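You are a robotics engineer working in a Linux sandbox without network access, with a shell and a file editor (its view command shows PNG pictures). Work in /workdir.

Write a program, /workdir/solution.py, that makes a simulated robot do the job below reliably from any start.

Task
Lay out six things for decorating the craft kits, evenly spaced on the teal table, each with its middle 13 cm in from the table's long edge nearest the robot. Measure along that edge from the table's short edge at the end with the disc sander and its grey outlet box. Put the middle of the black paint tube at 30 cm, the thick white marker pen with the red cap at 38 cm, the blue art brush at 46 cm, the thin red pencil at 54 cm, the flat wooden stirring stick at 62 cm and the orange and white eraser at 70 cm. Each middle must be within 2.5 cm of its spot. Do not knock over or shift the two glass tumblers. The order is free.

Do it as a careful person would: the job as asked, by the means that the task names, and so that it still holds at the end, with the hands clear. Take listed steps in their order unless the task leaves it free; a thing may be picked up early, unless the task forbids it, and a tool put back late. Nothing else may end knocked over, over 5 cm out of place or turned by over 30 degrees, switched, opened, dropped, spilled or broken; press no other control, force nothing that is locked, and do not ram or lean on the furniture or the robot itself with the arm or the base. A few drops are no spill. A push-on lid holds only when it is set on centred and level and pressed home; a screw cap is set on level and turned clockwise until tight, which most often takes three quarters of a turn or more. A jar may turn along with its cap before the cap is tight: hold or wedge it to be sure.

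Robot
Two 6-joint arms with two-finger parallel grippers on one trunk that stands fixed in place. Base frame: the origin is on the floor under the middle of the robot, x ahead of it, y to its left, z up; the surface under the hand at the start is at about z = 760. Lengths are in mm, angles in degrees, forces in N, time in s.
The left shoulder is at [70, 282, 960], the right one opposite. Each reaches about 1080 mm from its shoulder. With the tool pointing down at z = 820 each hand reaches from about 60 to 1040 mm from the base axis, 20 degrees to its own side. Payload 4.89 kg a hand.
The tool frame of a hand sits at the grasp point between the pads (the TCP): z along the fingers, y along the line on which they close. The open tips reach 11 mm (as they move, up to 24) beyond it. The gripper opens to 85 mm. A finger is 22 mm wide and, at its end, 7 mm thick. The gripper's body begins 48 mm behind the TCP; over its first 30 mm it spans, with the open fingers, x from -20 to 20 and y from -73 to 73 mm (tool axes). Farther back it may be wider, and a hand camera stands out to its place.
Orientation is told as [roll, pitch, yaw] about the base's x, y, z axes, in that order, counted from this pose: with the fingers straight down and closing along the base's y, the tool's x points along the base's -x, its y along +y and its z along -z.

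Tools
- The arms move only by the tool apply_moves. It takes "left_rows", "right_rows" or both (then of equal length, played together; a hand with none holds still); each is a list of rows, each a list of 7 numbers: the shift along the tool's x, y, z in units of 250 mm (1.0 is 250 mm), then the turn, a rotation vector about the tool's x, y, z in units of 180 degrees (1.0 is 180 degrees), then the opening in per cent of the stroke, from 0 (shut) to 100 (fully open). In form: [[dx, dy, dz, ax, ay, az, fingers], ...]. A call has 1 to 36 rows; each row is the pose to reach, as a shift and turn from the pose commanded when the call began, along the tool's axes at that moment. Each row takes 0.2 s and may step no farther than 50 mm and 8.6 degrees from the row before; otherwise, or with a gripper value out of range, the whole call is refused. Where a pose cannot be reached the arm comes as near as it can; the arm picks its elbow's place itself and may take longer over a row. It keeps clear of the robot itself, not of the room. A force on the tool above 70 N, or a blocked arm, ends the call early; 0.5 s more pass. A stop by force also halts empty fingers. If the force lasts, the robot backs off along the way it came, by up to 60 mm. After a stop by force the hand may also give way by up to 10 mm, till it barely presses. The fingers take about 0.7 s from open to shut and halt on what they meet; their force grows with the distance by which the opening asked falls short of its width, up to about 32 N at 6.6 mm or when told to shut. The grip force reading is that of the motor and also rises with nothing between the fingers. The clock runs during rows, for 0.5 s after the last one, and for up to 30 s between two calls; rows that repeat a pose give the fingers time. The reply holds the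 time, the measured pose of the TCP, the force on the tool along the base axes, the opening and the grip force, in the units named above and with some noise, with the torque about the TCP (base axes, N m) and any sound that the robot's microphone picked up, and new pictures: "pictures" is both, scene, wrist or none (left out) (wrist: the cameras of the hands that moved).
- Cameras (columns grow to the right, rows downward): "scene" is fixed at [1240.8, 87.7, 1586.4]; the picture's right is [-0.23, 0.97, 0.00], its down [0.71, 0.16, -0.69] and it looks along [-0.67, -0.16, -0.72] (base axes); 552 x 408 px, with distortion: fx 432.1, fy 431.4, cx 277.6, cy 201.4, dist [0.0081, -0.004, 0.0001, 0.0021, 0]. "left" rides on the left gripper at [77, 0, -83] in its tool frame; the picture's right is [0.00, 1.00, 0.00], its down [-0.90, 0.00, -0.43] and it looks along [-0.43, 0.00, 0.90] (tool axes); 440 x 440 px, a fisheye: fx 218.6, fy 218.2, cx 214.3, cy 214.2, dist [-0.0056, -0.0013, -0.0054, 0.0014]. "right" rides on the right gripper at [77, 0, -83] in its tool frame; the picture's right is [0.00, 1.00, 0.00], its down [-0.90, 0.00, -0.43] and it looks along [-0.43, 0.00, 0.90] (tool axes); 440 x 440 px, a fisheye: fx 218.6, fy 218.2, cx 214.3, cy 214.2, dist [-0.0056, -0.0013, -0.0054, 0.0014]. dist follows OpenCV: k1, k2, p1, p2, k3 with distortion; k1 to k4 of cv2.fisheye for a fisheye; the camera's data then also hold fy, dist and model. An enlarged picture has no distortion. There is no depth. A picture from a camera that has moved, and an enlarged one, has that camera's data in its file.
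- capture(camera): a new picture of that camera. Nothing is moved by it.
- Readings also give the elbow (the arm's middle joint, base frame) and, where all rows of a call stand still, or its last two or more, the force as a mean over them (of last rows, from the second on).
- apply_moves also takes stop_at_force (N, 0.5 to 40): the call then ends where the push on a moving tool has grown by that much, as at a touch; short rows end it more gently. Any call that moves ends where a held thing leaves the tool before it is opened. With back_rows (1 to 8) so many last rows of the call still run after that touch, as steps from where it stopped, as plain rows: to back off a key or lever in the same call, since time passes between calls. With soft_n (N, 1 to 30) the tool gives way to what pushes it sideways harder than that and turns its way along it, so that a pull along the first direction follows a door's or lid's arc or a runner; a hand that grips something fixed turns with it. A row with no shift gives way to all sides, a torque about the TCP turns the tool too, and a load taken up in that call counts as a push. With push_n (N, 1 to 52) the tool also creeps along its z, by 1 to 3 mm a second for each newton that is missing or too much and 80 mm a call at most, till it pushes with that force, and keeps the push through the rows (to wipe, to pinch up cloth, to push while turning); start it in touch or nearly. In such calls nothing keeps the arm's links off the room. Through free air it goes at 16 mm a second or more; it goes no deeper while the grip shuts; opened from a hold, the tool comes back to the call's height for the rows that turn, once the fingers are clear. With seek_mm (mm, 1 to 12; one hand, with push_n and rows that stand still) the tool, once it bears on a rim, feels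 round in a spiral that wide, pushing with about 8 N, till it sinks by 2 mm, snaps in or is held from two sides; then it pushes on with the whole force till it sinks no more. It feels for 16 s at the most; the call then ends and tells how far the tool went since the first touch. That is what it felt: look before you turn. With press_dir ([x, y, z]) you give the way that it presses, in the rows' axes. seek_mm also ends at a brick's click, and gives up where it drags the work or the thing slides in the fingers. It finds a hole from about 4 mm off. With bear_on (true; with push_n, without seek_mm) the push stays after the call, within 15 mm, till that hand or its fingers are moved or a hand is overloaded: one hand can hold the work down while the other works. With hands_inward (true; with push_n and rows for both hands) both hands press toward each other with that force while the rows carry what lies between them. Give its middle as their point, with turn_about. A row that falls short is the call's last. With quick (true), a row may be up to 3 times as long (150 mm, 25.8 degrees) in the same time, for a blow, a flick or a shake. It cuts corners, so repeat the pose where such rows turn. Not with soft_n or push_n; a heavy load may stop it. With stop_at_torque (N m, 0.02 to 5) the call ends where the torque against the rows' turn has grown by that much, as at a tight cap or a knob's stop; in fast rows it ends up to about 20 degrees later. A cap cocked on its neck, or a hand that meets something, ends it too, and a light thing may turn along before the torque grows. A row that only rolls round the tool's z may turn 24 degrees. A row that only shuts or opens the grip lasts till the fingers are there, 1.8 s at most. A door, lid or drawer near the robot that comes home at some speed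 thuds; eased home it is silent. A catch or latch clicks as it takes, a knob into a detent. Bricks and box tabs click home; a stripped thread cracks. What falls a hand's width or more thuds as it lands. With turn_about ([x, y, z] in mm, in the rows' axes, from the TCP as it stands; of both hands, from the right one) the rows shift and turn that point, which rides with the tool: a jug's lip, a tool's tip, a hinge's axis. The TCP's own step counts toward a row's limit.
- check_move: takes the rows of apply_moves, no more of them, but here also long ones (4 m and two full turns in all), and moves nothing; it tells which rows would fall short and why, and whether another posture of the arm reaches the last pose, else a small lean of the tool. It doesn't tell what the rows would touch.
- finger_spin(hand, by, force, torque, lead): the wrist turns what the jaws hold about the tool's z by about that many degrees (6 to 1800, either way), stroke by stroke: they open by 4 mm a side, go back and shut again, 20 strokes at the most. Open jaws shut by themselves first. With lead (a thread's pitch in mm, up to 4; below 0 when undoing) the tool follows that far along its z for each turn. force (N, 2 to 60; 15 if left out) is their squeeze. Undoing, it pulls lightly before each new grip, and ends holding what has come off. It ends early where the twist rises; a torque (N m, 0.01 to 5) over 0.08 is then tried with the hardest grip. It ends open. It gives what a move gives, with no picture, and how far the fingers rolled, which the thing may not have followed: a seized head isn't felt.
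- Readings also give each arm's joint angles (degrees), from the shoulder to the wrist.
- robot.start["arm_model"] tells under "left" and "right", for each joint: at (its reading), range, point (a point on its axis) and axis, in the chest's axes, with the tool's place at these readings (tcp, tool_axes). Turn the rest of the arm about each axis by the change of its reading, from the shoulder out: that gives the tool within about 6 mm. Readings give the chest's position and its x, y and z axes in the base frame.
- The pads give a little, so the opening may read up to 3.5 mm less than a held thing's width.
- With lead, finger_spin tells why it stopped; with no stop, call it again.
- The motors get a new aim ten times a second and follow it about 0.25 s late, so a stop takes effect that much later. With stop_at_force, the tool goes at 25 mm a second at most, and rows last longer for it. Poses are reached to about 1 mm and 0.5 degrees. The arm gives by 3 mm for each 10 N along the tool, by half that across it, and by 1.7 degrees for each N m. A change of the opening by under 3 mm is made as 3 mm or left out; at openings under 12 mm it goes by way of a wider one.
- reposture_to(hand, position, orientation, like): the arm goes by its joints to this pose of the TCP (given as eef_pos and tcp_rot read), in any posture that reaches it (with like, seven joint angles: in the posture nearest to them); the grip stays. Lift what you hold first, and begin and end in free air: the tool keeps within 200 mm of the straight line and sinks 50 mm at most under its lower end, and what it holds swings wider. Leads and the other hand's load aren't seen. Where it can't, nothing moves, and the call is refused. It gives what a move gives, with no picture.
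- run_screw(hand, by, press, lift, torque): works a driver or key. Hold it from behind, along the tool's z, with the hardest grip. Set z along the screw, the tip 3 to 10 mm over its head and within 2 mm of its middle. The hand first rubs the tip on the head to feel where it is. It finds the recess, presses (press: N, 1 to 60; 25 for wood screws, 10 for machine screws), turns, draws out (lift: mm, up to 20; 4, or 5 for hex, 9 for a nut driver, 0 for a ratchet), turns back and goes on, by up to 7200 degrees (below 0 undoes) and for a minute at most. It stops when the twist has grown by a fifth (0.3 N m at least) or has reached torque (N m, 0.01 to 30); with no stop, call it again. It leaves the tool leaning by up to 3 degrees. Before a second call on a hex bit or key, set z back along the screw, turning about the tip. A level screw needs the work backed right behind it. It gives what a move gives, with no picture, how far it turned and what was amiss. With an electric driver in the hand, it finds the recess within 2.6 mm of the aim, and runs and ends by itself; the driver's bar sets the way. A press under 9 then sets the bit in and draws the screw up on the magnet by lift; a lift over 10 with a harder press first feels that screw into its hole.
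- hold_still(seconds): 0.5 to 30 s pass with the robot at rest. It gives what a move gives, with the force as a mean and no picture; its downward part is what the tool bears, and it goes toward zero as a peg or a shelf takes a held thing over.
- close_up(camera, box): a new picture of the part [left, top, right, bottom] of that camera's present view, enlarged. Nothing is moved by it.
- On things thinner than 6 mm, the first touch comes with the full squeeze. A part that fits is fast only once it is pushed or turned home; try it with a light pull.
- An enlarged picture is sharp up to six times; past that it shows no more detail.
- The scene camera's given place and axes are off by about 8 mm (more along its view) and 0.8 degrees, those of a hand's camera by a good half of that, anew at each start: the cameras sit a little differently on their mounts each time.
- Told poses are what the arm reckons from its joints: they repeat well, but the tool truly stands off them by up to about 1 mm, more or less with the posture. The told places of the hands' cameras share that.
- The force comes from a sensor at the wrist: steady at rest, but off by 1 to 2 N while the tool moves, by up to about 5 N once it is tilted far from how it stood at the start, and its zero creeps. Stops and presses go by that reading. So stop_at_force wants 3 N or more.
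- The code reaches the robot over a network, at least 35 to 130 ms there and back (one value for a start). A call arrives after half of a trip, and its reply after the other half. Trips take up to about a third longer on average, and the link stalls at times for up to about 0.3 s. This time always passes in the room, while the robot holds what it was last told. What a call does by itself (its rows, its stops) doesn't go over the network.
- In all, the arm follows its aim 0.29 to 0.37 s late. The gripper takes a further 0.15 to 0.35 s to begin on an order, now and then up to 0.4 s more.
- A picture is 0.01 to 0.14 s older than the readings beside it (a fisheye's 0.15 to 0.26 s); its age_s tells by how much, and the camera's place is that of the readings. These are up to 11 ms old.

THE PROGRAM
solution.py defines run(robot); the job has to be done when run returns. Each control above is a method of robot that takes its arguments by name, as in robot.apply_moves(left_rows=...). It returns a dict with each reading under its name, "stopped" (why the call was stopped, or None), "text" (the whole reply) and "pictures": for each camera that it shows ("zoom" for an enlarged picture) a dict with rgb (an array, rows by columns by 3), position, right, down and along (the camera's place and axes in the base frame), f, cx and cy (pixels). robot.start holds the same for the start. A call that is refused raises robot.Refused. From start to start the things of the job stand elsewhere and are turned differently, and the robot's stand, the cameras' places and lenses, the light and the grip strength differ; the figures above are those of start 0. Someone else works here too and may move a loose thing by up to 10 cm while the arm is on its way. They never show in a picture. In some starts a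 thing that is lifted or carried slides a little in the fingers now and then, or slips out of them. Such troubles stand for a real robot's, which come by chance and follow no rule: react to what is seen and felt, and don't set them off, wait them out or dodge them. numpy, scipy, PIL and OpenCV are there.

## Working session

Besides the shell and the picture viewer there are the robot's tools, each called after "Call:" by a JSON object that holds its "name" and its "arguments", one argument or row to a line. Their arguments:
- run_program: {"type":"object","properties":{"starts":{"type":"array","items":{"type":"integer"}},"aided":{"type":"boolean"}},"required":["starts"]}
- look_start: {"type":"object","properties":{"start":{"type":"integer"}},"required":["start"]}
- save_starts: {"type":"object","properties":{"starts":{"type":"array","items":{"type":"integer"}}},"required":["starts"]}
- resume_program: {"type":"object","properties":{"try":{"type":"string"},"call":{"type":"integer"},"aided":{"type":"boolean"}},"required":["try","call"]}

Start 0 reads:
clock: 0.0
left_eef_pos: [628.5, 328.1, 1070.6]
left_tcp_rot: [0.0, 0.0, 0.0]
left_contact_force: [0.0, 0.0, 0.0]
left_wrist_torque: [0.0, 0.0, 0.0]
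left_finger_gap: 85.2
left_gripper_force: 0.1
left_joint angles: [-4.3, 10.0, 0.0, 89.7, 99.7, 90.0, -4.3]
left_elbow: [134.0, 419.2, 1379.0]
right_eef_pos: [530.6, -180.6, 1017.5]
right_tcp_rot: [0.0, 0.0, 0.0]
right_contact_force: [0.0, 0.0, 0.0]
right_wrist_torque: [0.0, 0.0, 0.0]
right_finger_gap: 85.2
right_gripper_force: 0.1
right_joint angles: [12.2, 5.2, 0.0, 103.2, 108.4, 90.0, 12.2]
right_elbow: [96.0, -405.0, 1382.9]
chest position: [0.1, 0.0, 960.1]
chest axes: [[1.0, 0.0, 0.0], [0.0, 1.0, 0.0], [0.0, 0.0, 1.0]]
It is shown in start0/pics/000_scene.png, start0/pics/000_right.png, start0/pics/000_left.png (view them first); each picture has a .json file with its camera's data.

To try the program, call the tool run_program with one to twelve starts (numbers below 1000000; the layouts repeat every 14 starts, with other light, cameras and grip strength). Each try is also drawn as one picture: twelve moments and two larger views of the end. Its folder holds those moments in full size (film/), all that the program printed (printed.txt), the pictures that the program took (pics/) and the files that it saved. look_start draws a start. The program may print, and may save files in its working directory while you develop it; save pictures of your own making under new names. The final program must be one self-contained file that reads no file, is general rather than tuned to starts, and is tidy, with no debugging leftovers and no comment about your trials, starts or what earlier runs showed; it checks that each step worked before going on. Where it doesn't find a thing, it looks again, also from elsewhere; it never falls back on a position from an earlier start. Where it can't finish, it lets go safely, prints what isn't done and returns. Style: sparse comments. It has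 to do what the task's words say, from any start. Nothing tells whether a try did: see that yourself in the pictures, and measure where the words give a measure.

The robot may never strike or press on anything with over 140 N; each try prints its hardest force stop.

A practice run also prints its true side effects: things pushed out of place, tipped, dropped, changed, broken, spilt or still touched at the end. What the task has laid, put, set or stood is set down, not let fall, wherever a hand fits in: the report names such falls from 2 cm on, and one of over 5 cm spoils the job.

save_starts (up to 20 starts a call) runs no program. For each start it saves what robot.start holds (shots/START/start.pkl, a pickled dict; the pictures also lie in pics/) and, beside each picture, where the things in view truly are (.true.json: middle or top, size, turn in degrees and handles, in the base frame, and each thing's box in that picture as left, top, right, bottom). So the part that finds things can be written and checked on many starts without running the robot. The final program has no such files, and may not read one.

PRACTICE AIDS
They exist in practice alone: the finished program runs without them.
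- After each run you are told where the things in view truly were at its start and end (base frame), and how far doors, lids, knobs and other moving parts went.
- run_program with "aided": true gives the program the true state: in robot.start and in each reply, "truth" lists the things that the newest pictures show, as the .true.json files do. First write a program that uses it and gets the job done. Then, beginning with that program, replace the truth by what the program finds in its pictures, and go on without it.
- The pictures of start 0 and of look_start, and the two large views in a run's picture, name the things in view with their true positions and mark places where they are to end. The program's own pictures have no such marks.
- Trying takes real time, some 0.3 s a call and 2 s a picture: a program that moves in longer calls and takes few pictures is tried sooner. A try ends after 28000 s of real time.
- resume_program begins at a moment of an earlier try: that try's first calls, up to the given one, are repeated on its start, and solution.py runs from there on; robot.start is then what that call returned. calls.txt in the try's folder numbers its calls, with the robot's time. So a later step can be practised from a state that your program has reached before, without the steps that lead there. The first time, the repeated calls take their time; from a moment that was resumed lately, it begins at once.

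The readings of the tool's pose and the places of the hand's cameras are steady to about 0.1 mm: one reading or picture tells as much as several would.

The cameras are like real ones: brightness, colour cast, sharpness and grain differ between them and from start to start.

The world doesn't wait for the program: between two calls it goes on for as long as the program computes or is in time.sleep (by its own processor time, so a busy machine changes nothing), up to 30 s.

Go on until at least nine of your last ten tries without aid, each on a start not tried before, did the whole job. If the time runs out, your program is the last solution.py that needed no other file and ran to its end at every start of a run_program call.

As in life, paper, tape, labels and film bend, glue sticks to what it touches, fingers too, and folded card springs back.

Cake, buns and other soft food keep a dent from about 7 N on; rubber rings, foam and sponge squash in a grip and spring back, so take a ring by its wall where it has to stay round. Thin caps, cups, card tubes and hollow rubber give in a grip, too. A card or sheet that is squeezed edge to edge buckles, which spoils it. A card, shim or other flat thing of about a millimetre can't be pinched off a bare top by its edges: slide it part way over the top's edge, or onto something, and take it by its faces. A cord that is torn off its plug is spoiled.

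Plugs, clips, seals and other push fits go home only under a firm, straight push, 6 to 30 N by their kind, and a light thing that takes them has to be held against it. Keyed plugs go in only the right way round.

```bash
cd /workdir; ls -laR . | head -50; cat start0/pics/*.json; nproc; python3 -c "import cv2, scipy, numpy; print(cv2.__version__, scipy.__version__, numpy.__version__)"; pip list 2>/dev/null
```

```text
.:
total 16
drwxr-xr-x  4 agent agent 4096 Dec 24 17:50 .
drwxr-xr-x 22 root  root  4096 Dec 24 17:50 ..
drwxr-xr-x  2 agent agent 4096 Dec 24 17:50 pics
drwxr-xr-x  3 agent agent 4096 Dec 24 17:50 start0

./pics:
total 8
drwxr-xr-x 2 agent agent 4096 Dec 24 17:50 .
drwxr-xr-x 4 agent agent 4096 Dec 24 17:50 ..

./start0:
total 12
drwxr-xr-x 3 agent agent 4096 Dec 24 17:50 .
drwxr-xr-x 4 agent agent 4096 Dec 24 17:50 ..
drwxr-xr-x 2 agent agent 4096 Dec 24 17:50 pics

./start0/pics:
total 912
drwxr-xr-x 2 agent agent   4096 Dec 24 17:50 .
drwxr-xr-x 3 agent agent   4096 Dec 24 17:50 ..
-rw-r--r-- 1 agent agent    271 Jan  1  1970 000_left.json
-rw-r--r-- 1 agent agent 304567 Jan  1  1970 000_left.png
-rw-r--r-- 1 agent agent    266 Jan  1  1970 000_right.json
-rw-r--r-- 1 agent agent 257456 Jan  1  1970 000_right.png
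-rw-r--r-- 1 agent agent    273 Jan  1  1970 000_scene.json
-rw-r--r-- 1 agent agent 346711 Jan  1  1970 000_scene.png
{"position": [551.7, 328.5, 1153.2], "right": [0.0008, 1.0, 0.0002], "down": [0.9028, -0.0009, 0.4301], "along": [0.4301, -0.0002, -0.9028], "f": 218.6, "cx": 214.3, "cy": 214.2, "fy": 218.2, "dist": [-0.0056, -0.0013, -0.0054, 0.0014], "model": "fisheye", "age_s": 0.18}{"position": [454.5, -180.6, 1101.4], "right": [0.001, 1.0, 0.0004], "down": [0.903, -0.0011, 0.4297], "along": [0.4297, 0.0, -0.903], "f": 218.6, "cx": 214.3, "cy": 214.2, "fy": 218.2, "dist": [-0.0056, -0.0013, -0.0054, 0.0014], "model": "fisheye", "age_s": 0.206}{"position": [1240.8, 87.7, 1586.4], "right": [-0.2258, 0.9742, 0.0], "down": [0.7055, 0.1635, -0.6896], "along": [-0.6718, -0.1557, -0.7242], "f": 432.1, "cx": 277.6, "cy": 201.4, "fy": 431.4, "dist": [0.0081, -0.004, 0.0001, 0.0021, 0], "model": "radial", "age_s": 0.087}2
4.12.0 1.16.1 2.3.5
```

View /workdir/start0/pics/000_scene.png

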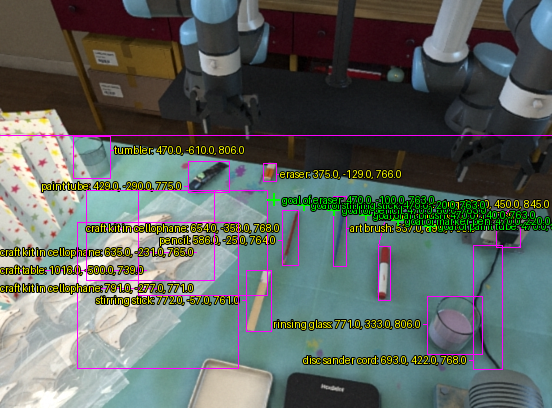

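View /workdir/start0/pics/000_right.png

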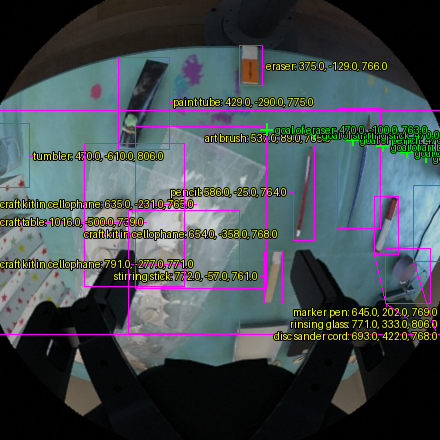

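View /workdir/start0/pics/000_left.png

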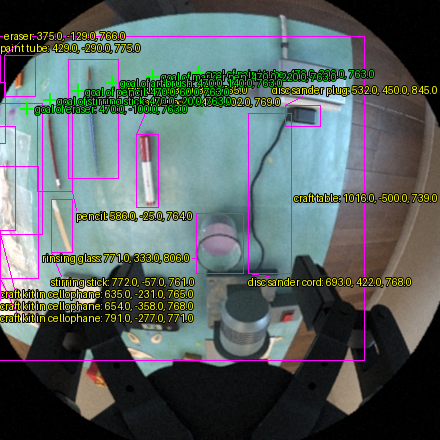

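Call:
{"name": "save_starts", "arguments": {
  "starts": [0,1,2,3,4,5,6,7,8,9,10,11,12,13,14,15,16,17,18,19]
}}

```text
shots/0: start.pkl, pics/000_scene.true.json, pics/000_right.true.json, pics/000_left.true.json
shots/1: start.pkl, pics/000_scene.true.json, pics/000_right.true.json, pics/000_left.true.json
shots/2: start.pkl, pics/000_scene.true.json, pics/000_right.true.json, pics/000_left.true.json
shots/3: start.pkl, pics/000_scene.true.json, pics/000_right.true.json, pics/000_left.true.json
shots/4: start.pkl, pics/000_scene.true.json, pics/000_right.true.json, pics/000_left.true.json
shots/5: start.pkl, pics/000_scene.true.json, pics/000_right.true.json, pics/000_left.true.json
shots/6: start.pkl, pics/000_scene.true.json, pics/000_right.true.json, pics/000_left.true.json
shots/7: start.pkl, pics/000_scene.true.json, pics/000_right.true.json, pics/000_left.true.json
shots/8: start.pkl, pics/000_scene.true.json, pics/000_right.true.json, pics/000_left.true.json
shots/9: start.pkl, pics/000_scene.true.json, pics/000_right.true.json, pics/000_left.true.json
shots/10: start.pkl, pics/000_scene.true.json, pics/000_right.true.json, pics/000_left.true.json
shots/11: start.pkl, pics/000_scene.true.json, pics/000_right.true.json, pics/000_left.true.json
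shots/12: start.pkl, pics/000_scene.true.json, pics/000_right.true.json, pics/000_left.true.json
shots/13: start.pkl, pics/000_scene.true.json, pics/000_right.true.json, pics/000_left.true.json
shots/14: start.pkl, pics/000_scene.true.json, pics/000_right.true.json, pics/000_left.true.json
shots/15: start.pkl, pics/000_scene.true.json, pics/000_right.true.json, pics/000_left.true.json
shots/16: start.pkl, pics/000_scene.true.json, pics/000_right.true.json, pics/000_left.true.json
shots/17: start.pkl, pics/000_scene.true.json, pics/000_right.true.json, pics/000_left.true.json
shots/18: start.pkl, pics/000_scene.true.json, pics/000_right.true.json, pics/000_left.true.json
shots/19: start.pkl, pics/000_scene.true.json, pics/000_right.true.json, pics/000_left.true.json
```

```bash
cd /workdir; ls -R shots/0; cat shots/0/pics/*scene.true.json; echo; cat shots/0/pics/*left.true.json; python3 -c "
import pickle
d=pickle.load(open('shots/0/start.pkl','rb'))
for k,v in d.items():
    if k=='pictures':
        for c,p in v.items(): print(c,{a:(b if a!='rgb' else b.shape) for a,b in p.items()})
    else: print(k,repr(v))
"; free -g; which gcc g++ cc; python3 -V; python3 -c "import sklearn"; python3 -c "import torch"; python3 -c "import matplotlib"
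```

```text
shots/0:
pics
start.pkl

shots/0/pics:
000_left.json
000_left.png
000_left.true.json
000_right.json
000_right.png
000_right.true.json
000_scene.json
000_scene.png
000_scene.true.json
{"time_s": 0.0, "things": [{"name": "paint tube", "centre": [429.0, -290.0, 775.0], "size": [139.0, 37.0, 32.0], "yaw": 160.0, "tilt": 1, "foot_top_z": [758.0, 793.0], "box": [188, 161, 229, 192]}, {"name": "craft table", "centre": [1016.0, -500.0, 739.0], "size": [2200.0, 1348.0, 42.0], "yaw": 90.0, "tilt": 0, "foot_top_z": [718.0, 760.0], "box": [-1, 135, 559, 410]}, {"name": "marker pen", "centre": [645.0, 202.0, 769.0], "size": [135.0, 20.0, 18.0], "yaw": -180.0, "tilt": 0, "foot_top_z": [760.0, 778.0], "box": [378, 246, 390, 300]}, {"name": "art brush", "centre": [537.0, 89.0, 765.0], "size": [225.0, 9.0, 10.0], "yaw": 180.0, "tilt": 0, "foot_top_z": [760.0, 770.0], "box": [333, 196, 346, 266]}, {"name": "pencil", "centre": [586.0, -25.0, 764.0], "size": [172.0, 8.0, 8.0], "yaw": 180.0, "tilt": 0, "foot_top_z": [760.0, 768.0], "box": [282, 210, 298, 265]}, {"name": "stirring stick", "centre": [772.0, -57.0, 761.0], "size": [150.0, 18.0, 2.0], "yaw": 180.0, "tilt": 0, "foot_top_z": [760.0, 762.0], "box": [246, 270, 271, 331]}, {"name": "eraser", "centre": [375.0, -129.0, 766.0], "size": [62.0, 22.0, 12.0], "yaw": -180.0, "tilt": 0, "foot_top_z": [760.0, 772.0], "box": [263, 163, 276, 181]}, {"name": "tumbler", "centre": [470.0, -610.0, 806.0], "size": [80.0, 78.0, 92.0], "yaw": -113.0, "tilt": 0, "foot_top_z": [760.0, 852.0], "box": [73, 136, 110, 178]}, {"name": "rinsing glass", "centre": [771.0, 333.0, 806.0], "size": [80.0, 78.0, 92.0], "yaw": 64.0, "tilt": 0, "foot_top_z": [760.0, 852.0], "box": [427, 296, 482, 354]}, {"name": "disc sander plug", "centre": [532.0, 450.0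, 845.0], "size": [36.0, 40.0, 43.0], "yaw": 90.0, "tilt": 90, "foot_top_z": [825.0, 865.0], "box": [496, 225, 520, 247]}, {"name": "craft kit in cellophane", "centre": [635.0, -231.0, 765.0], "size": [168.0, 290.0, 10.0], "yaw": 66.0, "tilt": 0, "foot_top_z": [760.0, 770.0], "box": [138, 190, 267, 295]}, {"name": "disc sander cord", "centre": [693.0, 422.0, 768.0], "corners": [[543.0, 449.0, 801.0], [878.0, 420.0, 774.0], [878.0, 420.0, 774.0], [543.0, 450.0, 786.0]], "top_z": 815.0, "box": [473, 245, 502, 369]}, {"name": "craft kit in cellophane", "centre": [654.0, -358.0, 768.0], "size": [168.0, 270.0, 15.0], "yaw": 68.0, "tilt": 0, "foot_top_z": [760.0, 775.0], "box": [86, 190, 214, 280]}, {"name": "craft kit in cellophane", "centre": [791.0, -277.0, 771.0], "size": [168.0, 330.0, 21.0], "yaw": 66.0, "tilt": 0, "foot_top_z": [760.0, 781.0], "box": [77, 222, 238, 368]}]}
{"time_s": 0.0, "things": [{"name": "paint tube", "centre": [429.0, -290.0, 775.0], "size": [139.0, 37.0, 32.0], "yaw": 160.0, "tilt": 1, "foot_top_z": [758.0, 793.0], "box": [-22, 82, 5, 143]}, {"name": "craft table", "centre": [1016.0, -500.0, 739.0], "size": [2200.0, 1348.0, 42.0], "yaw": 90.0, "tilt": 0, "foot_top_z": [718.0, 760.0], "box": [-13, 36, 364, 360]}, {"name": "marker pen", "centre": [645.0, 202.0, 769.0], "size": [135.0, 20.0, 18.0], "yaw": -180.0, "tilt": 0, "foot_top_z": [760.0, 778.0], "box": [136, 134, 158, 207]}, {"name": "art brush", "centre": [537.0, 89.0, 765.0], "size": [225.0, 9.0, 10.0], "yaw": 180.0, "tilt": 0, "foot_top_z": [760.0, 770.0], "box": [68, 59, 118, 178]}, {"name": "pencil", "centre": [586.0, -25.0, 764.0], "size": [172.0, 8.0, 8.0], "yaw": 180.0, "tilt": 0, "foot_top_z": [760.0, 768.0], "box": [37, 105, 72, 191]}, {"name": "stirring stick", "centre": [772.0, -57.0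, 761.0], "size": [150.0, 18.0, 2.0], "yaw": 180.0, "tilt": 0, "foot_top_z": [760.0, 762.0], "box": [51, 199, 72, 252]}, {"name": "eraser", "centre": [375.0, -129.0, 766.0], "size": [62.0, 22.0, 12.0], "yaw": -180.0, "tilt": 0, "foot_top_z": [760.0, 772.0], "box": [4, 55, 35, 96]}, {"name": "tumbler", "centre": [470.0, -610.0, 806.0], "size": [80.0, 78.0, 92.0], "yaw": -113.0, "tilt": 0, "foot_top_z": [760.0, 852.0]}, {"name": "rinsing glass", "centre": [771.0, 333.0, 806.0], "size": [80.0, 78.0, 92.0], "yaw": 64.0, "tilt": 0, "foot_top_z": [760.0, 852.0], "box": [196, 213, 243, 273]}, {"name": "disc sander plug", "centre": [532.0, 450.0, 845.0], "size": [36.0, 40.0, 43.0], "yaw": 90.0, "tilt": 90, "foot_top_z": [825.0, 865.0], "box": [285, 105, 320, 126]}, {"name": "craft kit in cellophane", "centre": [635.0, -231.0, 765.0], "size": [168.0, 290.0, 10.0], "yaw": 66.0, "tilt": 0, "foot_top_z": [760.0, 770.0], "box": [-14, 103, 42, 234]}, {"name": "disc sander cord", "centre": [693.0, 422.0, 768.0], "corners": [[543.0, 449.0, 801.0], [878.0, 420.0, 774.0], [878.0, 420.0, 774.0], [543.0, 450.0, 786.0]], "top_z": 815.0, "box": [248, 113, 291, 273]}, {"name": "craft kit in cellophane", "centre": [654.0, -358.0, 768.0], "size": [168.0, 270.0, 15.0], "yaw": 68.0, "tilt": 0, "foot_top_z": [760.0, 775.0], "box": [-29, 126, 15, 230]}, {"name": "craft kit in cellophane", "centre": [791.0, -277.0, 771.0], "size": [168.0, 330.0, 21.0], "yaw": 66.0, "tilt": 0, "foot_top_z": [760.0, 781.0], "box": [-5, 166, 38, 278]}]}stopped None
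text 'clock: 0.0\nleft_eef_pos: [628.5, 328.1, 1070.6]\nleft_tcp_rot: [0.0, 0.0, 0.0]\nleft_contact_force: [0.0, 0.0, 0.0]\nleft_wrist_torque: [0.0, 0.0, 0.0]\nleft_finger_gap: 85.2\nleft_gripper_force: 0.1\nleft_joint angles: [-4.3, 10.0, 0.0, 89.7, 99.7, 90.0, -4.3]\nleft_elbow: [134.0, 419.2, 1379.0]\nright_eef_pos: [530.6, -180.6, 1017.5]\nright_tcp_rot: [0.0, 0.0, 0.0]\nright_contact_force: [0.0, 0.0, 0.0]\nright_wrist_torque: [0.0, 0.0, 0.0]\nright_finger_gap: 85.2\nright_gripper_force: 0.1\nright_joint angles: [12.2, 5.2, 0.0, 103.2, 108.4, 90.0, 12.2]\nright_elbow: [96.0, -405.0, 1382.9]\nchest position: [0.1, 0.0, 960.1]\nchest axes: [[1.0, 0.0, 0.0], [0.0, 1.0, 0.0], [0.0, 0.0, 1.0]]'
clock 0.0
left_eef_pos [628.5, 328.1, 1070.6]
left_tcp_rot [0.0, 0.0, 0.0]
left_contact_force [0.0, 0.0, 0.0]
left_wrist_torque [0.0, 0.0, 0.0]
left_finger_gap 85.2
left_gripper_force 0.1
left_joint angles [-4.3, 10.0, 0.0, 89.7, 99.7, 90.0, -4.3]
left_elbow [134.0, 419.2, 1379.0]
right_eef_pos [530.6, -180.6, 1017.5]
right_tcp_rot [0.0, 0.0, 0.0]
right_contact_force [0.0, 0.0, 0.0]
right_wrist_torque [0.0, 0.0, 0.0]
right_finger_gap 85.2
right_gripper_force 0.1
right_joint angles [12.2, 5.2, 0.0, 103.2, 108.4, 90.0, 12.2]
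right_elbow [96.0, -405.0, 1382.9]
chest position [0.1, 0.0, 960.1]
chest axes [[1.0, 0.0, 0.0], [0.0, 1.0, 0.0], [0.0, 0.0, 1.0]]
scene {'position': array([1240.8,   87.7, 1586.4]), 'right': array([-0.2258,  0.9742,  0.    ]), 'down': array([ 0.7055,  0.1635, -0.6896]), 'along': array([-0.6718, -0.1557, -0.7242]), 'f': 432.1, 'cx': 277.6, 'cy': 201.4, 'fy': 431.4, 'dist': array([ 0.0081, -0.004 ,  0.0001,  0.0021,  0.    ]), 'model': 'radial', 'age_s': 0.087, 'rgb': (408, 552, 3)}
right {'position': array([ 454.5, -180.6, 1101.4]), 'right': array([1.e-03, 1.e+00, 4.e-04]), 'down': array([ 0.903 , -0.0011,  0.4297]), 'along': array([ 0.4297,  0.    , -0.903 ]), 'f': 218.6, 'cx': 214.3, 'cy': 214.2, 'fy': 218.2, 'dist': array([-0.0056, -0.0013, -0.0054,  0.0014]), 'model': 'fisheye', 'age_s': 0.206, 'rgb': (440, 440, 3)}
left {'position': array([ 551.7,  328.5, 1153.2]), 'right': array([8.e-04, 1.e+00, 2.e-04]), 'down': array([ 9.028e-01, -9.000e-04,  4.301e-01]), 'along': array([ 4.301e-01, -2.000e-04, -9.028e-01]), 'f': 218.6, 'cx': 214.3, 'cy': 214.2, 'fy': 218.2, 'dist': array([-0.0056, -0.0013, -0.0054,  0.0014]), 'model': 'fisheye', 'age_s': 0.18, 'rgb': (440, 440, 3)}
arm_model {'left': {'at': [-4.26, 10.0, 0.0, 89.68, 99.69, 89.98, -4.26], 'range': [[-170.0, 170.0], [-95.0, 112.0], [0.0, 0.0], [2.0, 164.0], [-66.0, 273.0], [-170.0, 170.0], [-175.0, 175.0]], 'point': [[60.0, 420.0, 0.0], [70.3, 282.4, 0.0], [70.3, 282.4, 0.0], [134.1, 418.5, 418.5], [519.5, 447.2, 352.6], [528.9, 320.6, 352.6], [628.7, 328.0, 252.7]], 'axis': [[0.0, 0.0, -1.0], [-0.0744, 0.9972, 0.0], [0.0, 0.0, 0.0], [-0.0744, 0.9972, 0.0], [0.0744, -0.9972, 0.0], [0.9972, 0.0744, 0.0002], [-0.0002, 0.0003, 1.0]], 'slides': [False, False, False, False, False, False, False], 'tcp': [628.7, 327.9, 110.6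], 'tool_axes': [[-1.0, -0.0001, -0.0002], [-0.0001, 1.0, -0.0003], [0.0002, -0.0003, -1.0]]}, 'right': {'at': [12.25, 5.23, 0.0, 103.15, 108.37, 89.99, 12.24], 'range': [[-170.0, 170.0], [-95.0, 112.0], [0.0, 0.0], [2.0, 164.0], [-66.0, 273.0], [-170.0, 170.0], [-175.0, 175.0]], 'point': [[60.0, -420.0, 0.0], [30.7, -285.1, 0.0], [30.7, -285.1, 0.0], [96.4, -404.9, 423.2], [459.9, -326.0, 299.6], [433.0, -201.9, 299.6], [530.7, -180.7, 199.6]], 'axis': [[0.0, 0.0, 1.0], [-0.2121, 0.9772, 0.0], [0.0, 0.0, 0.0], [-0.2121, 0.9772, 0.0], [0.2121, -0.9772, 0.0], [-0.9772, -0.2121, 0.0002], [-0.0003, 0.0, -1.0]], 'slides': [False, False, False, False, False, False, False], 'tcp': [530.6, -180.7, 57.6], 'tool_axes': [[-1.0, 0.0, 0.0003], [0.0, 1.0, 0.0], [-0.0003, 0.0, -1.0]]}}
               total        used        free      shared  buff/cache   available
Mem:               3           0           3           0           0           3
Swap:              0           0           0
Python 3.13.15which: no gcc in (/usr/local/sbin:/usr/local/bin:/usr/sbin:/usr/bin:/sbin:/bin)
which: no g++ in (/usr/local/sbin:/usr/local/bin:/usr/sbin:/usr/bin:/sbin:/bin)
which: no cc in (/usr/local/sbin:/usr/local/bin:/usr/sbin:/usr/bin:/sbin:/bin)
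Traceback (most recent call last):
  File "<string>", line 1, in <module>
    import sklearn
ModuleNotFoundError: No module named 'sklearn'
Traceback (most recent call last):
  File "<string>", line 1, in <module>
    import torch
ModuleNotFoundError: No module named 'torch'
Traceback (most recent call last):
  File "<string>", line 1, in <module>
    import matplotlib
ModuleNotFoundError: No module named 'matplotlib'
```

```bash
cd /workdir; mkdir -p v; cat > mont.py <<'E'
import pickle,numpy as np,cv2,sys
from PIL import Image
def load(s): return pickle.load(open(f'shots/{s}/start.pkl','rb'))
for g,ss in enumerate([range(0,6),range(6,12),range(12,18)]):
    ims=[]
    for s in ss:
        im=load(s)['pictures']['scene']['rgb'].copy()
        im=cv2.resize(im,None,fx=1.4,fy=1.4,interpolation=cv2.INTER_CUBIC)
        cv2.putText(im,str(s),(5,25),0,1,(255,255,0),2); ims.append(im)
    Image.fromarray(np.vstack([np.hstack(ims[i:i+2]) for i in (0,2,4)])).save(f'v/sc{g}.png')
E
python3 mont.py
```

```text
(no output)
```

View /workdir/v/sc0.png

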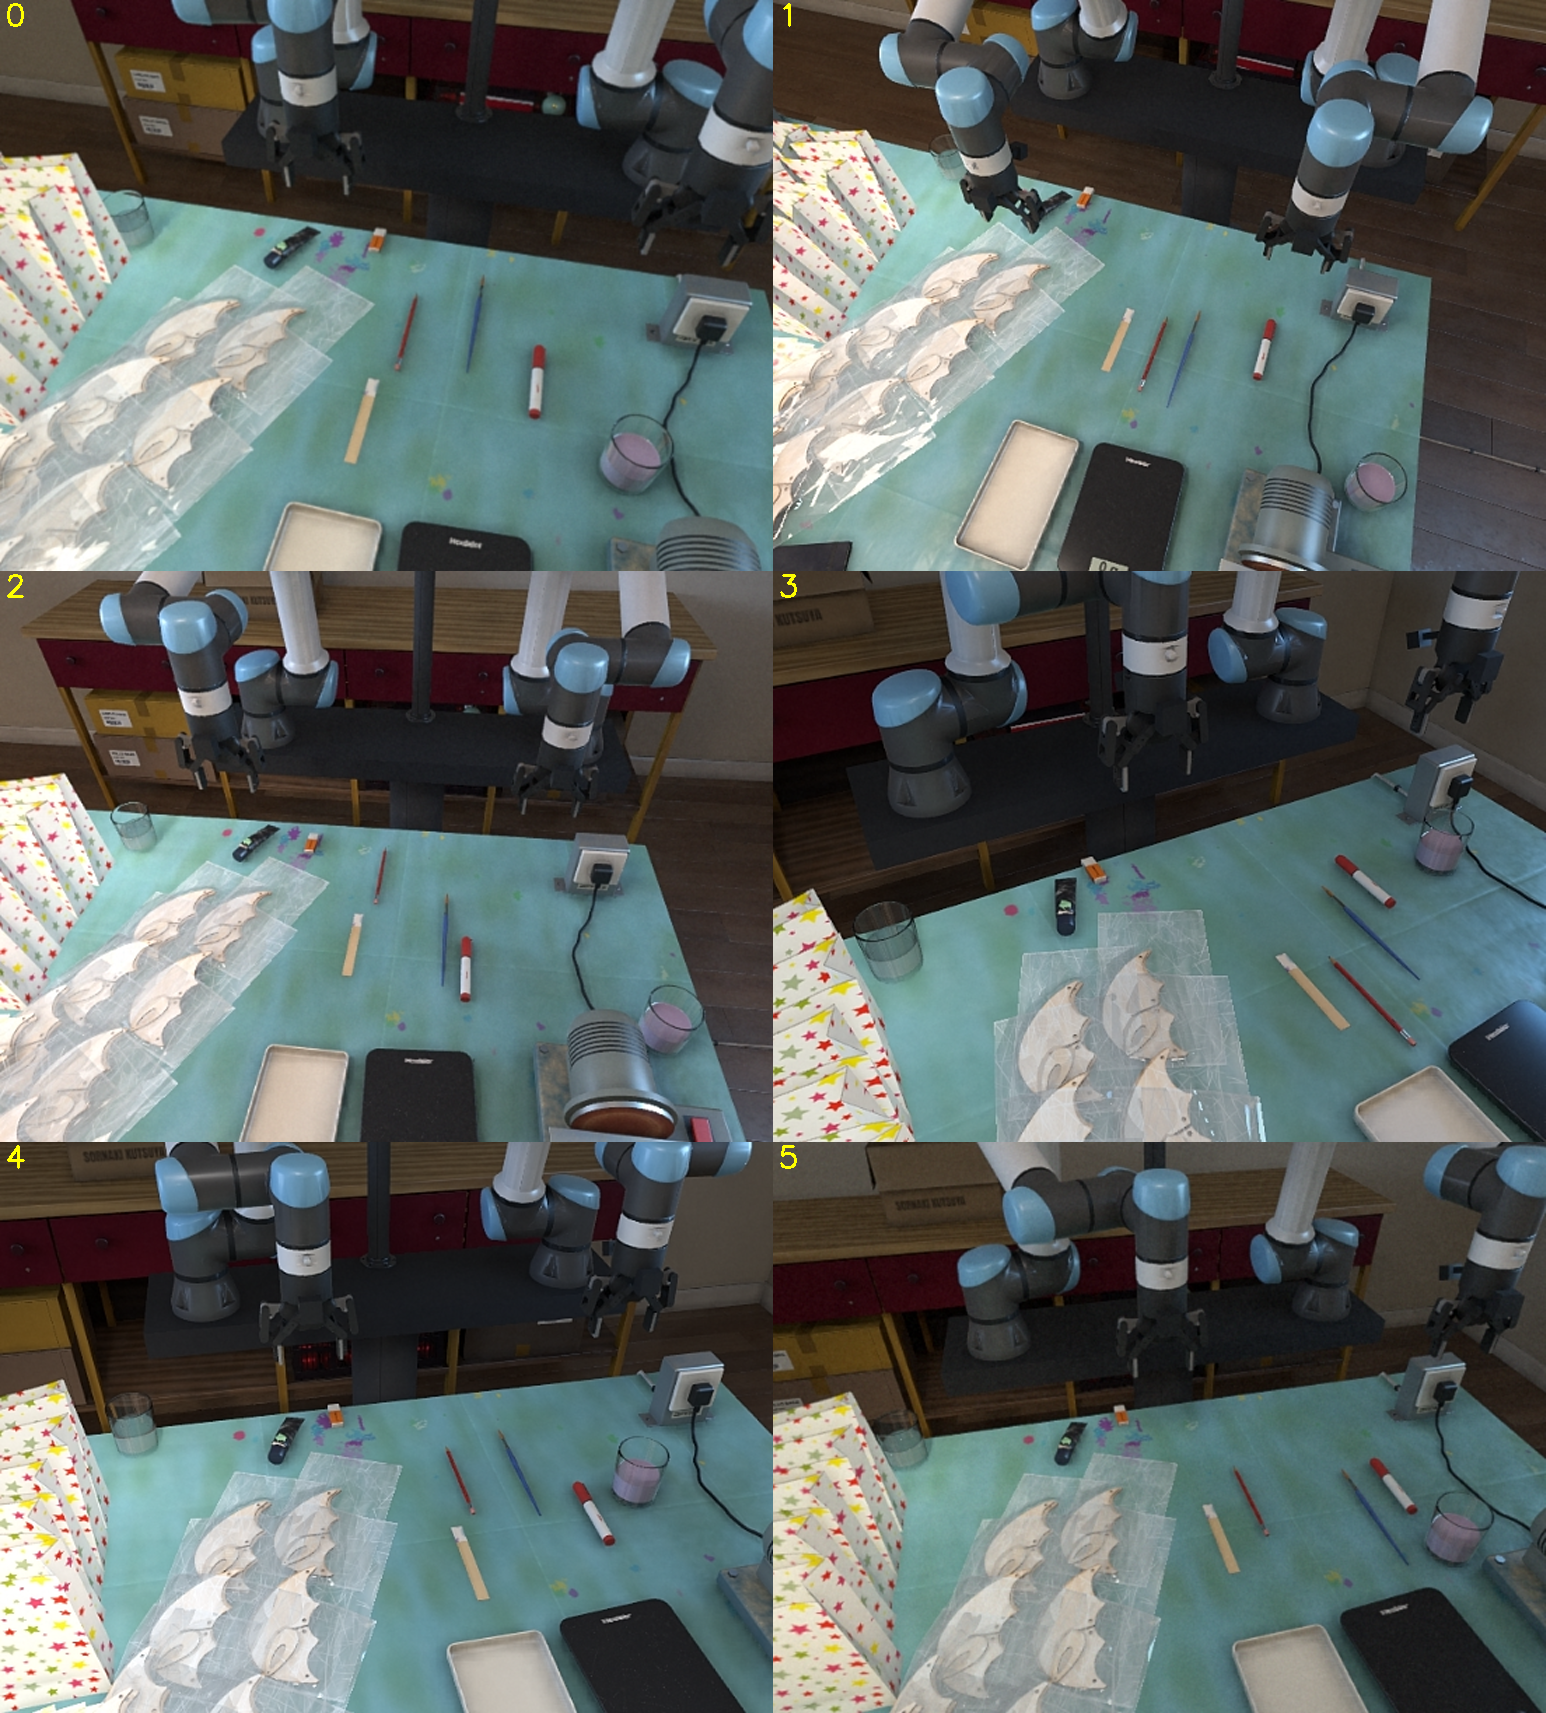

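View /workdir/v/sc1.png

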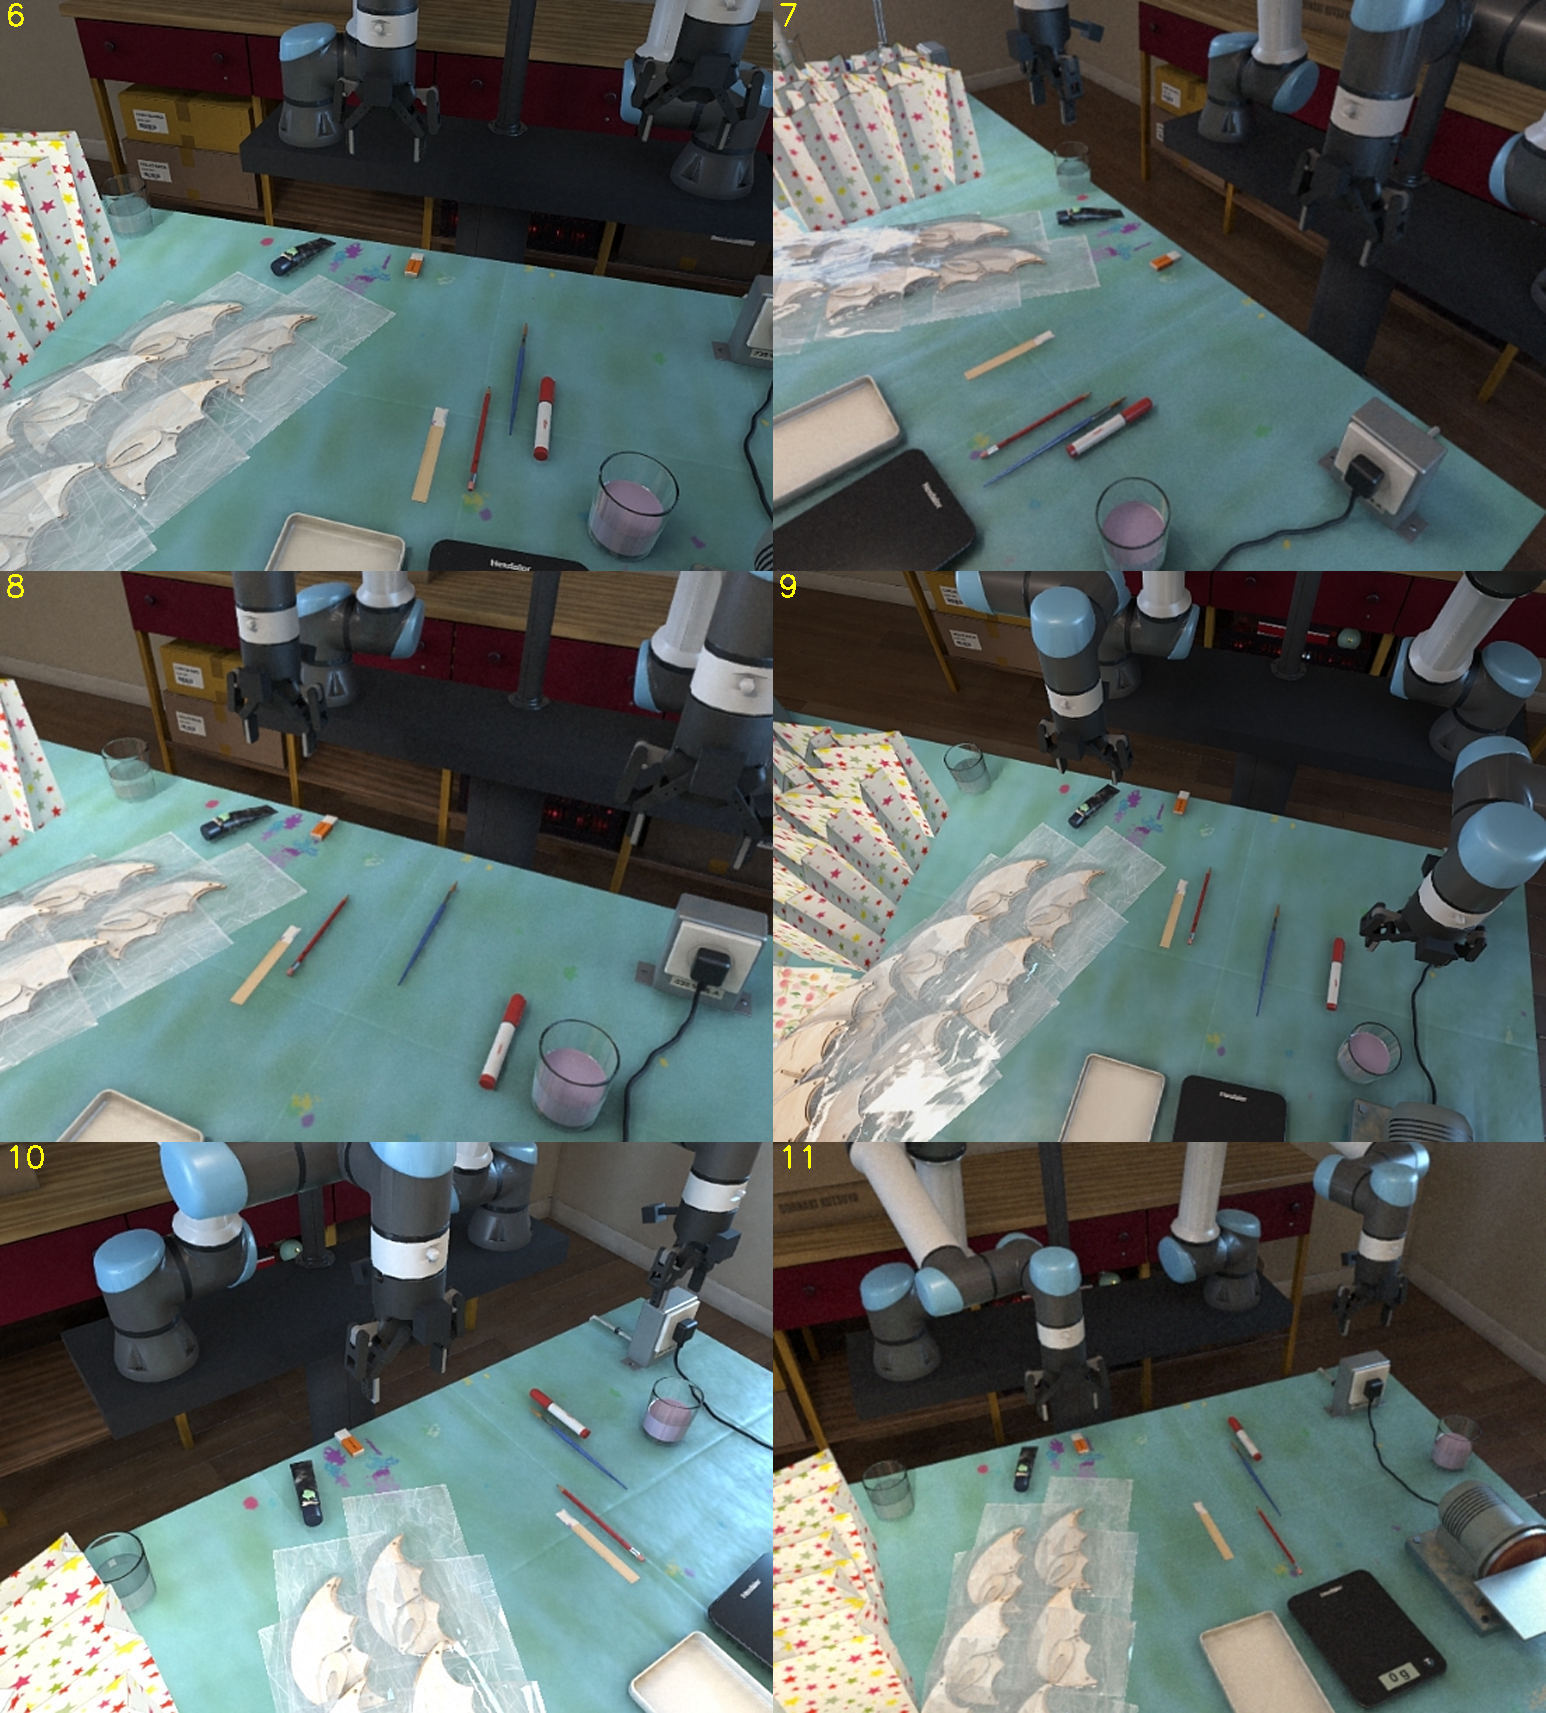

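```bash
cd /workdir; cat > tr.py <<'E'
import json,pickle,numpy as np
def truth(s):
    T={}
    for c in ('scene','left','right'):
        for t in json.load(open(f'shots/{s}/pics/000_{c}.true.json'))['things']:
            T.setdefault(t['name'],t)
    return T
def load(s): return pickle.load(open(f'shots/{s}/start.pkl','rb'))
if __name__=='__main__':
  for s in range(20):
    T=truth(s); d=load(s)
    print(s,'L',d['left_eef_pos'],d['left_tcp_rot'],'R',d['right_eef_pos'],d['right_tcp_rot'],'cam',d['pictures']['scene']['position'],d['pictures']['scene']['f'])
    print('   ',' | '.join(f"{n.split()[-1]} {[int(v) for v in T[n]['centre']]} {int(T[n]['yaw'])}" for n in ['craft table','paint tube','marker pen','art brush','pencil','stirring stick','eraser','tumbler','rinsing glass','disc sander plug'] if n in T))
E
python3 tr.py
```

```text
0 L [628.5, 328.1, 1070.6] [0.0, 0.0, 0.0] R [530.6, -180.6, 1017.5] [0.0, 0.0, 0.0] cam [1240.8   87.7 1586.4] 432.1
    table [1016, -500, 739] 90 | tube [429, -290, 775] 160 | pen [645, 202, 769] -180 | brush [537, 89, 765] 180 | pencil [586, -25, 764] 180 | stick [772, -57, 761] 180 | eraser [375, -129, 766] -180 | tumbler [470, -610, 806] -113 | glass [771, 333, 806] 64 | plug [532, 450, 845] 90
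1 L [638.3, 294.7, 1019.5] [0.0, 0.0, 0.0] R [694.3, -219.6, 991.7] [0.0, 0.0, 0.0] cam [1219.9  251.1 1767.1] 391.2
    table [1066, -500, 739] 90 | tube [479, -290, 775] 160 | pen [685, 290, 769] -180 | brush [749, 140, 765] 180 | pencil [762, 78, 764] 180 | stick [753, -1, 761] 180 | eraser [417, -216, 766] -180 | tumbler [435, -563, 806] -57 | glass [896, 515, 806] 15 | plug [582, 450, 845] 90
2 L [559.2, 280.1, 972.4] [0.0, 0.0, 0.0] R [640.2, -295.6, 1048.3] [0.0, 0.0, 0.1] cam [1405.6   81.3 1610.2] 400.0
    table [1066, -550, 739] 90 | tube [479, -340, 775] 160 | pen [786, 147, 769] -180 | brush [713, 105, 765] -180 | pencil [555, -40, 764] -180 | stick [746, -70, 761] -180 | eraser [471, -211, 766] -180 | tumbler [505, -610, 806] -89 | glass [886, 464, 806] 157 | plug [582, 400, 845] 90
3 L [592.6, 274.2, 1041.8] [0.0, 0.0, 0.1] R [530.5, -182.2, 1040.0] [0.0, -0.1, -0.1] cam [1180.8 -526.3 1487.9] 465.4
    table [1016, -500, 739] 90 | tube [429, -290, 775] 160 | pen [606, 185, 769] -180 | brush [696, 112, 765] 180 | pencil [804, 21, 764] 180 | stick [752, -41, 761] 180 | eraser [370, -216, 766] 180 | tumbler [437, -557, 806] -48 | glass [620, 337, 806] 69 | plug [532, 450, 845] 90
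4 L [654.0, 256.6, 1015.3] [0.0, 0.0, 0.0] R [626.4, -244.2, 1004.1] [0.0, 0.0, 0.0] cam [1643.3 -341.3 1648.1] 548.9
    table [1116, -500, 739] 90 | tube [529, -290, 775] 160 | pen [817, 183, 769] -180 | brush [689, 99, 765] 180 | pencil [693, -8, 764] 180 | stick [876, -43, 761] 180 | eraser [478, -191, 766] -180 | tumbler [495, -553, 806] -79 | glass [780, 271, 806] 23 | plug [632, 450, 845] 90
5 L [645.1, 350.5, 1013.7] [0.0, 0.1, 0.0] R [545.9, -128.9, 990.9] [0.0, 0.0, 0.0] cam [1333.7 -308.1 1489. ] 403.3
    table [1016, -500, 739] 90 | tube [429, -290, 775] 160 | pen [690, 267, 769] -180 | brush [741, 198, 765] 180 | pencil [662, 4, 764] 180 | stick [731, -73, 761] 180 | eraser [368, -177, 766] 180 | tumbler [405, -603, 806] -148 | glass [839, 277, 806] -68 | plug [532, 450, 845] 90
6 L [495.9, 260.9, 1068.2] [0.0, 0.0, 0.0] R [546.1, -127.0, 1022.2] [0.0, 0.0, 0.0] cam [1383.6   87.6 1440.2] 479.6
    table [1066, -500, 739] 90 | tube [479, -290, 775] 160 | pen [751, 146, 769] -180 | brush [675, 105, 765] 180 | pencil [801, 68, 764] 180 | stick [841, 12, 761] 180 | eraser [457, -95, 766] -180 | tumbler [473, -629, 806] 66 | glass [897, 239, 806] 95 | plug [582, 450, 845] 90
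7 L [515.4, 219.4, 1020.0] [-0.1, 0.1, -0.1] R [634.5, -250.9, 1062.2] [0.0, -0.1, 0.0] cam [1053.6  532.7 1429.9] 407.0
    table [1116, -550, 739] 90 | tube [529, -340, 775] 160 | pen [798, 121, 769] -180 | brush [863, 90, 765] 180 | pencil [873, 50, 764] 180 | stick [841, -94, 761] 180 | eraser [501, -125, 766] -180 | tumbler [485, -474, 806] -56 | glass [873, 274, 806] 142 | plug [632, 400, 845] 90
8 L [694.9, 327.2, 1039.4] [0.0, 0.0, 0.0] R [579.8, -206.4, 975.7] [0.0, 0.0, 0.0] cam [1288.5  270.9 1429.9] 473.9
    table [1116, -550, 739] 90 | tube [529, -340, 775] 160 | pen [780, 203, 769] -180 | brush [637, 54, 765] 180 | pencil [710, -84, 764] 180 | stick [787, -121, 761] 180 | eraser [485, -199, 766] -180 | tumbler [525, -573, 806] 45 | glass [827, 285, 806] -80 | plug [632, 400, 845] 90
9 L [715.9, 255.2, 992.1] [0.1, 0.0, 0.0] R [559.7, -269.4, 1046.0] [0.0, 0.0, -0.1] cam [1096.8   18.8 1717. ] 397.4
    table [1016, -550, 739] 90 | tube [429, -340, 775] 160 | pen [676, 210, 769] -180 | brush [676, 88, 765] 180 | pencil [604, -59, 764] 180 | stick [632, -103, 761] 180 | eraser [372, -157, 766] 180 | tumbler [438, -624, 806] 37 | glass [817, 263, 806] 131 | plug [532, 400, 845] 90
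10 L [632.2, 255.3, 999.6] [0.0, 0.0, 0.1] R [638.7, -270.1, 1077.1] [0.0, 0.0, 0.0] cam [1107.4 -621.8 1561.6] 474.8
    table [1066, -550, 739] 90 | tube [479, -340, 775] 160 | pen [571, 120, 769] -180 | brush [644, 87, 765] 180 | pencil [778, -1, 764] 180 | stick [805, -35, 761] 180 | eraser [426, -228, 766] -180 | tumbler [503, -633, 806] -156 | glass [702, 240, 806] -169 | plug [582, 400, 845] 90
11 L [619.0, 419.2, 1042.2] [0.0, 0.0, 0.1] R [574.1, -156.9, 970.0] [0.0, 0.1, 0.1] cam [1602.  -370.6 1788.6] 523.9
    table [1066, -450, 739] 90 | tube [479, -240, 775] 160 | pen [561, 216, 769] -180 | brush [671, 185, 765] -180 | pencil [834, 151, 764] -180 | stick [768, 49, 761] -180 | eraser [450, -117, 766] -180 | tumbler [499, -501, 806] -12 | glass [771, 579, 806] 29 | plug [582, 500, 845] 90
12 L [559.2, 366.2, 995.1] [0.0, 0.0, -0.1] R [689.2, -256.0, 1006.5] [-0.1, -0.1, 0.0] cam [1189.5  469.9 1662.9] 381.0
    table [1066, -500, 739] 90 | tube [479, -290, 775] 160 | pen [697, 345, 769] -180 | brush [769, 192, 765] 180 | pencil [733, 86, 764] 180 | stick [747, -21, 761] 180 | eraser [469, -164, 766] -180 | tumbler [449, -517, 806] -32 | glass [843, 543, 806] -68 | plug [582, 450, 845] 90
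13 L [519.2, 211.4, 1041.7] [0.0, 0.0, 0.0] R [647.9, -240.3, 1077.4] [0.0, 0.0, 0.0] cam [ 920.3  586.2 1637.1] 354.4
    table [1016, -500, 739] 90 | tube [429, -290, 775] 160 | pen [795, 204, 769] -180 | brush [777, 171, 765] 180 | pencil [743, 35, 764] 180 | stick [690, -9, 761] 180 | eraser [412, -161, 766] -180 | tumbler [412, -435, 806] 99 | glass [686, 509, 806] 118 | plug [532, 450, 845] 90
14 L [717.6, 318.2, 998.6] [0.0, 0.0, 0.0] R [537.5, -159.2, 1008.1] [0.0, 0.0, 0.0] cam [1158.5 -178.6 1698.6] 408.9
    table [1016, -500, 739] 90 | tube [429, -290, 775] 160 | pen [645, 202, 769] -180 | brush [537, 89, 765] 180 | pencil [586, -25, 764] 180 | stick [772, -57, 761] 180 | eraser [375, -129, 766] -180 | tumbler [470, -610, 806] -113 | glass [771, 333, 806] 64 | plug [532, 450, 845] 90
15 L [640.2, 321.8, 1048.7] [0.0, 0.0, 0.0] R [633.0, -261.2, 986.7] [0.0, 0.0, 0.0] cam [1543.8   14.  1449.1] 382.3
    table [1066, -500, 739] 90 | tube [479, -290, 775] 160 | pen [685, 290, 769] -180 | brush [749, 140, 765] 180 | pencil [762, 78, 764] 180 | stick [753, -1, 761] 180 | eraser [417, -216, 766] -180 | tumbler [435, -563, 806] -57 | glass [896, 515, 806] 15 | plug [582, 450, 845] 90
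16 L [575.6, 299.4, 1050.7] [0.0, 0.0, 0.0] R [623.0, -341.9, 1068.4] [0.0, 0.0, 0.0] cam [1406.5 -403.8 1538.9] 379.7
    table [1066, -550, 739] 90 | tube [479, -340, 775] 160 | pen [786, 147, 769] -180 | brush [713, 105, 765] -180 | pencil [555, -40, 764] -180 | stick [746, -70, 761] -180 | eraser [471, -211, 766] -180 | tumbler [505, -610, 806] -89 | glass [886, 464, 806] 157 | plug [582, 400, 845] 90
17 L [569.7, 243.4, 1001.7] [0.0, 0.0, 0.0] R [671.0, -199.7, 1041.9] [0.0, -0.1, 0.0] cam [1260.5 -530.8 1377.8] 454.8
    table [1016, -500, 739] 90 | tube [429, -290, 775] 160 | pen [606, 185, 769] -180 | brush [696, 112, 765] 180 | pencil [804, 21, 764] 180 | stick [752, -41, 761] 180 | eraser [370, -216, 766] 180 | tumbler [437, -557, 806] -48 | glass [620, 337, 806] 69 | plug [532, 450, 845] 90
18 L [594.1, 281.8, 1059.1] [0.0, 0.1, 0.1] R [538.5, -157.1, 1039.8] [0.0, -0.1, 0.1] cam [ 951.5  598.5 1362.1] 446.9
    table [1116, -500, 739] 90 | tube [529, -290, 775] 160 | pen [817, 183, 769] -180 | brush [689, 99, 765] 180 | pencil [693, -8, 764] 180 | stick [876, -43, 761] 180 | eraser [478, -191, 766] -180 | tumbler [495, -553, 806] -79 | glass [780, 271, 806] 23 | plug [632, 450, 845] 90
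19 L [561.9, 333.4, 985.5] [0.0, 0.0, 0.0] R [586.0, -251.4, 1043.9] [0.0, 0.0, 0.0] cam [1263.9 -160.5 1605.9] 424.8
    table [1016, -500, 739] 90 | tube [429, -290, 775] 160 | pen [690, 267, 769] -180 | brush [741, 198, 765] 180 | pencil [662, 4, 764] 180 | stick [731, -73, 761] 180 | eraser [368, -177, 766] 180 | tumbler [405, -603, 806] -148 | glass [839, 277, 806] -68 | plug [532, 450, 845] 90
```

```bash
cd /workdir; cat > mont.py <<'E'
import pickle,numpy as np,cv2,sys
from PIL import Image
def load(s): return pickle.load(open(f'shots/{s}/start.pkl','rb'))
for g,ss in enumerate([range(0,6),range(6,12),range(12,18)]):
    ims=[]
    for s in ss:
      for c in ('right','left'):
        im=load(s)['pictures'][c]['rgb'].copy()
        cv2.putText(im,str(s),(5,25),0,1,(255,255,0),2); ims.append(im)
    Image.fromarray(np.vstack([np.hstack(ims[i:i+4]) for i in (0,4,8)])).save(f'v/w{g}.png')
E
python3 mont.py
```

```text
(no output)
```

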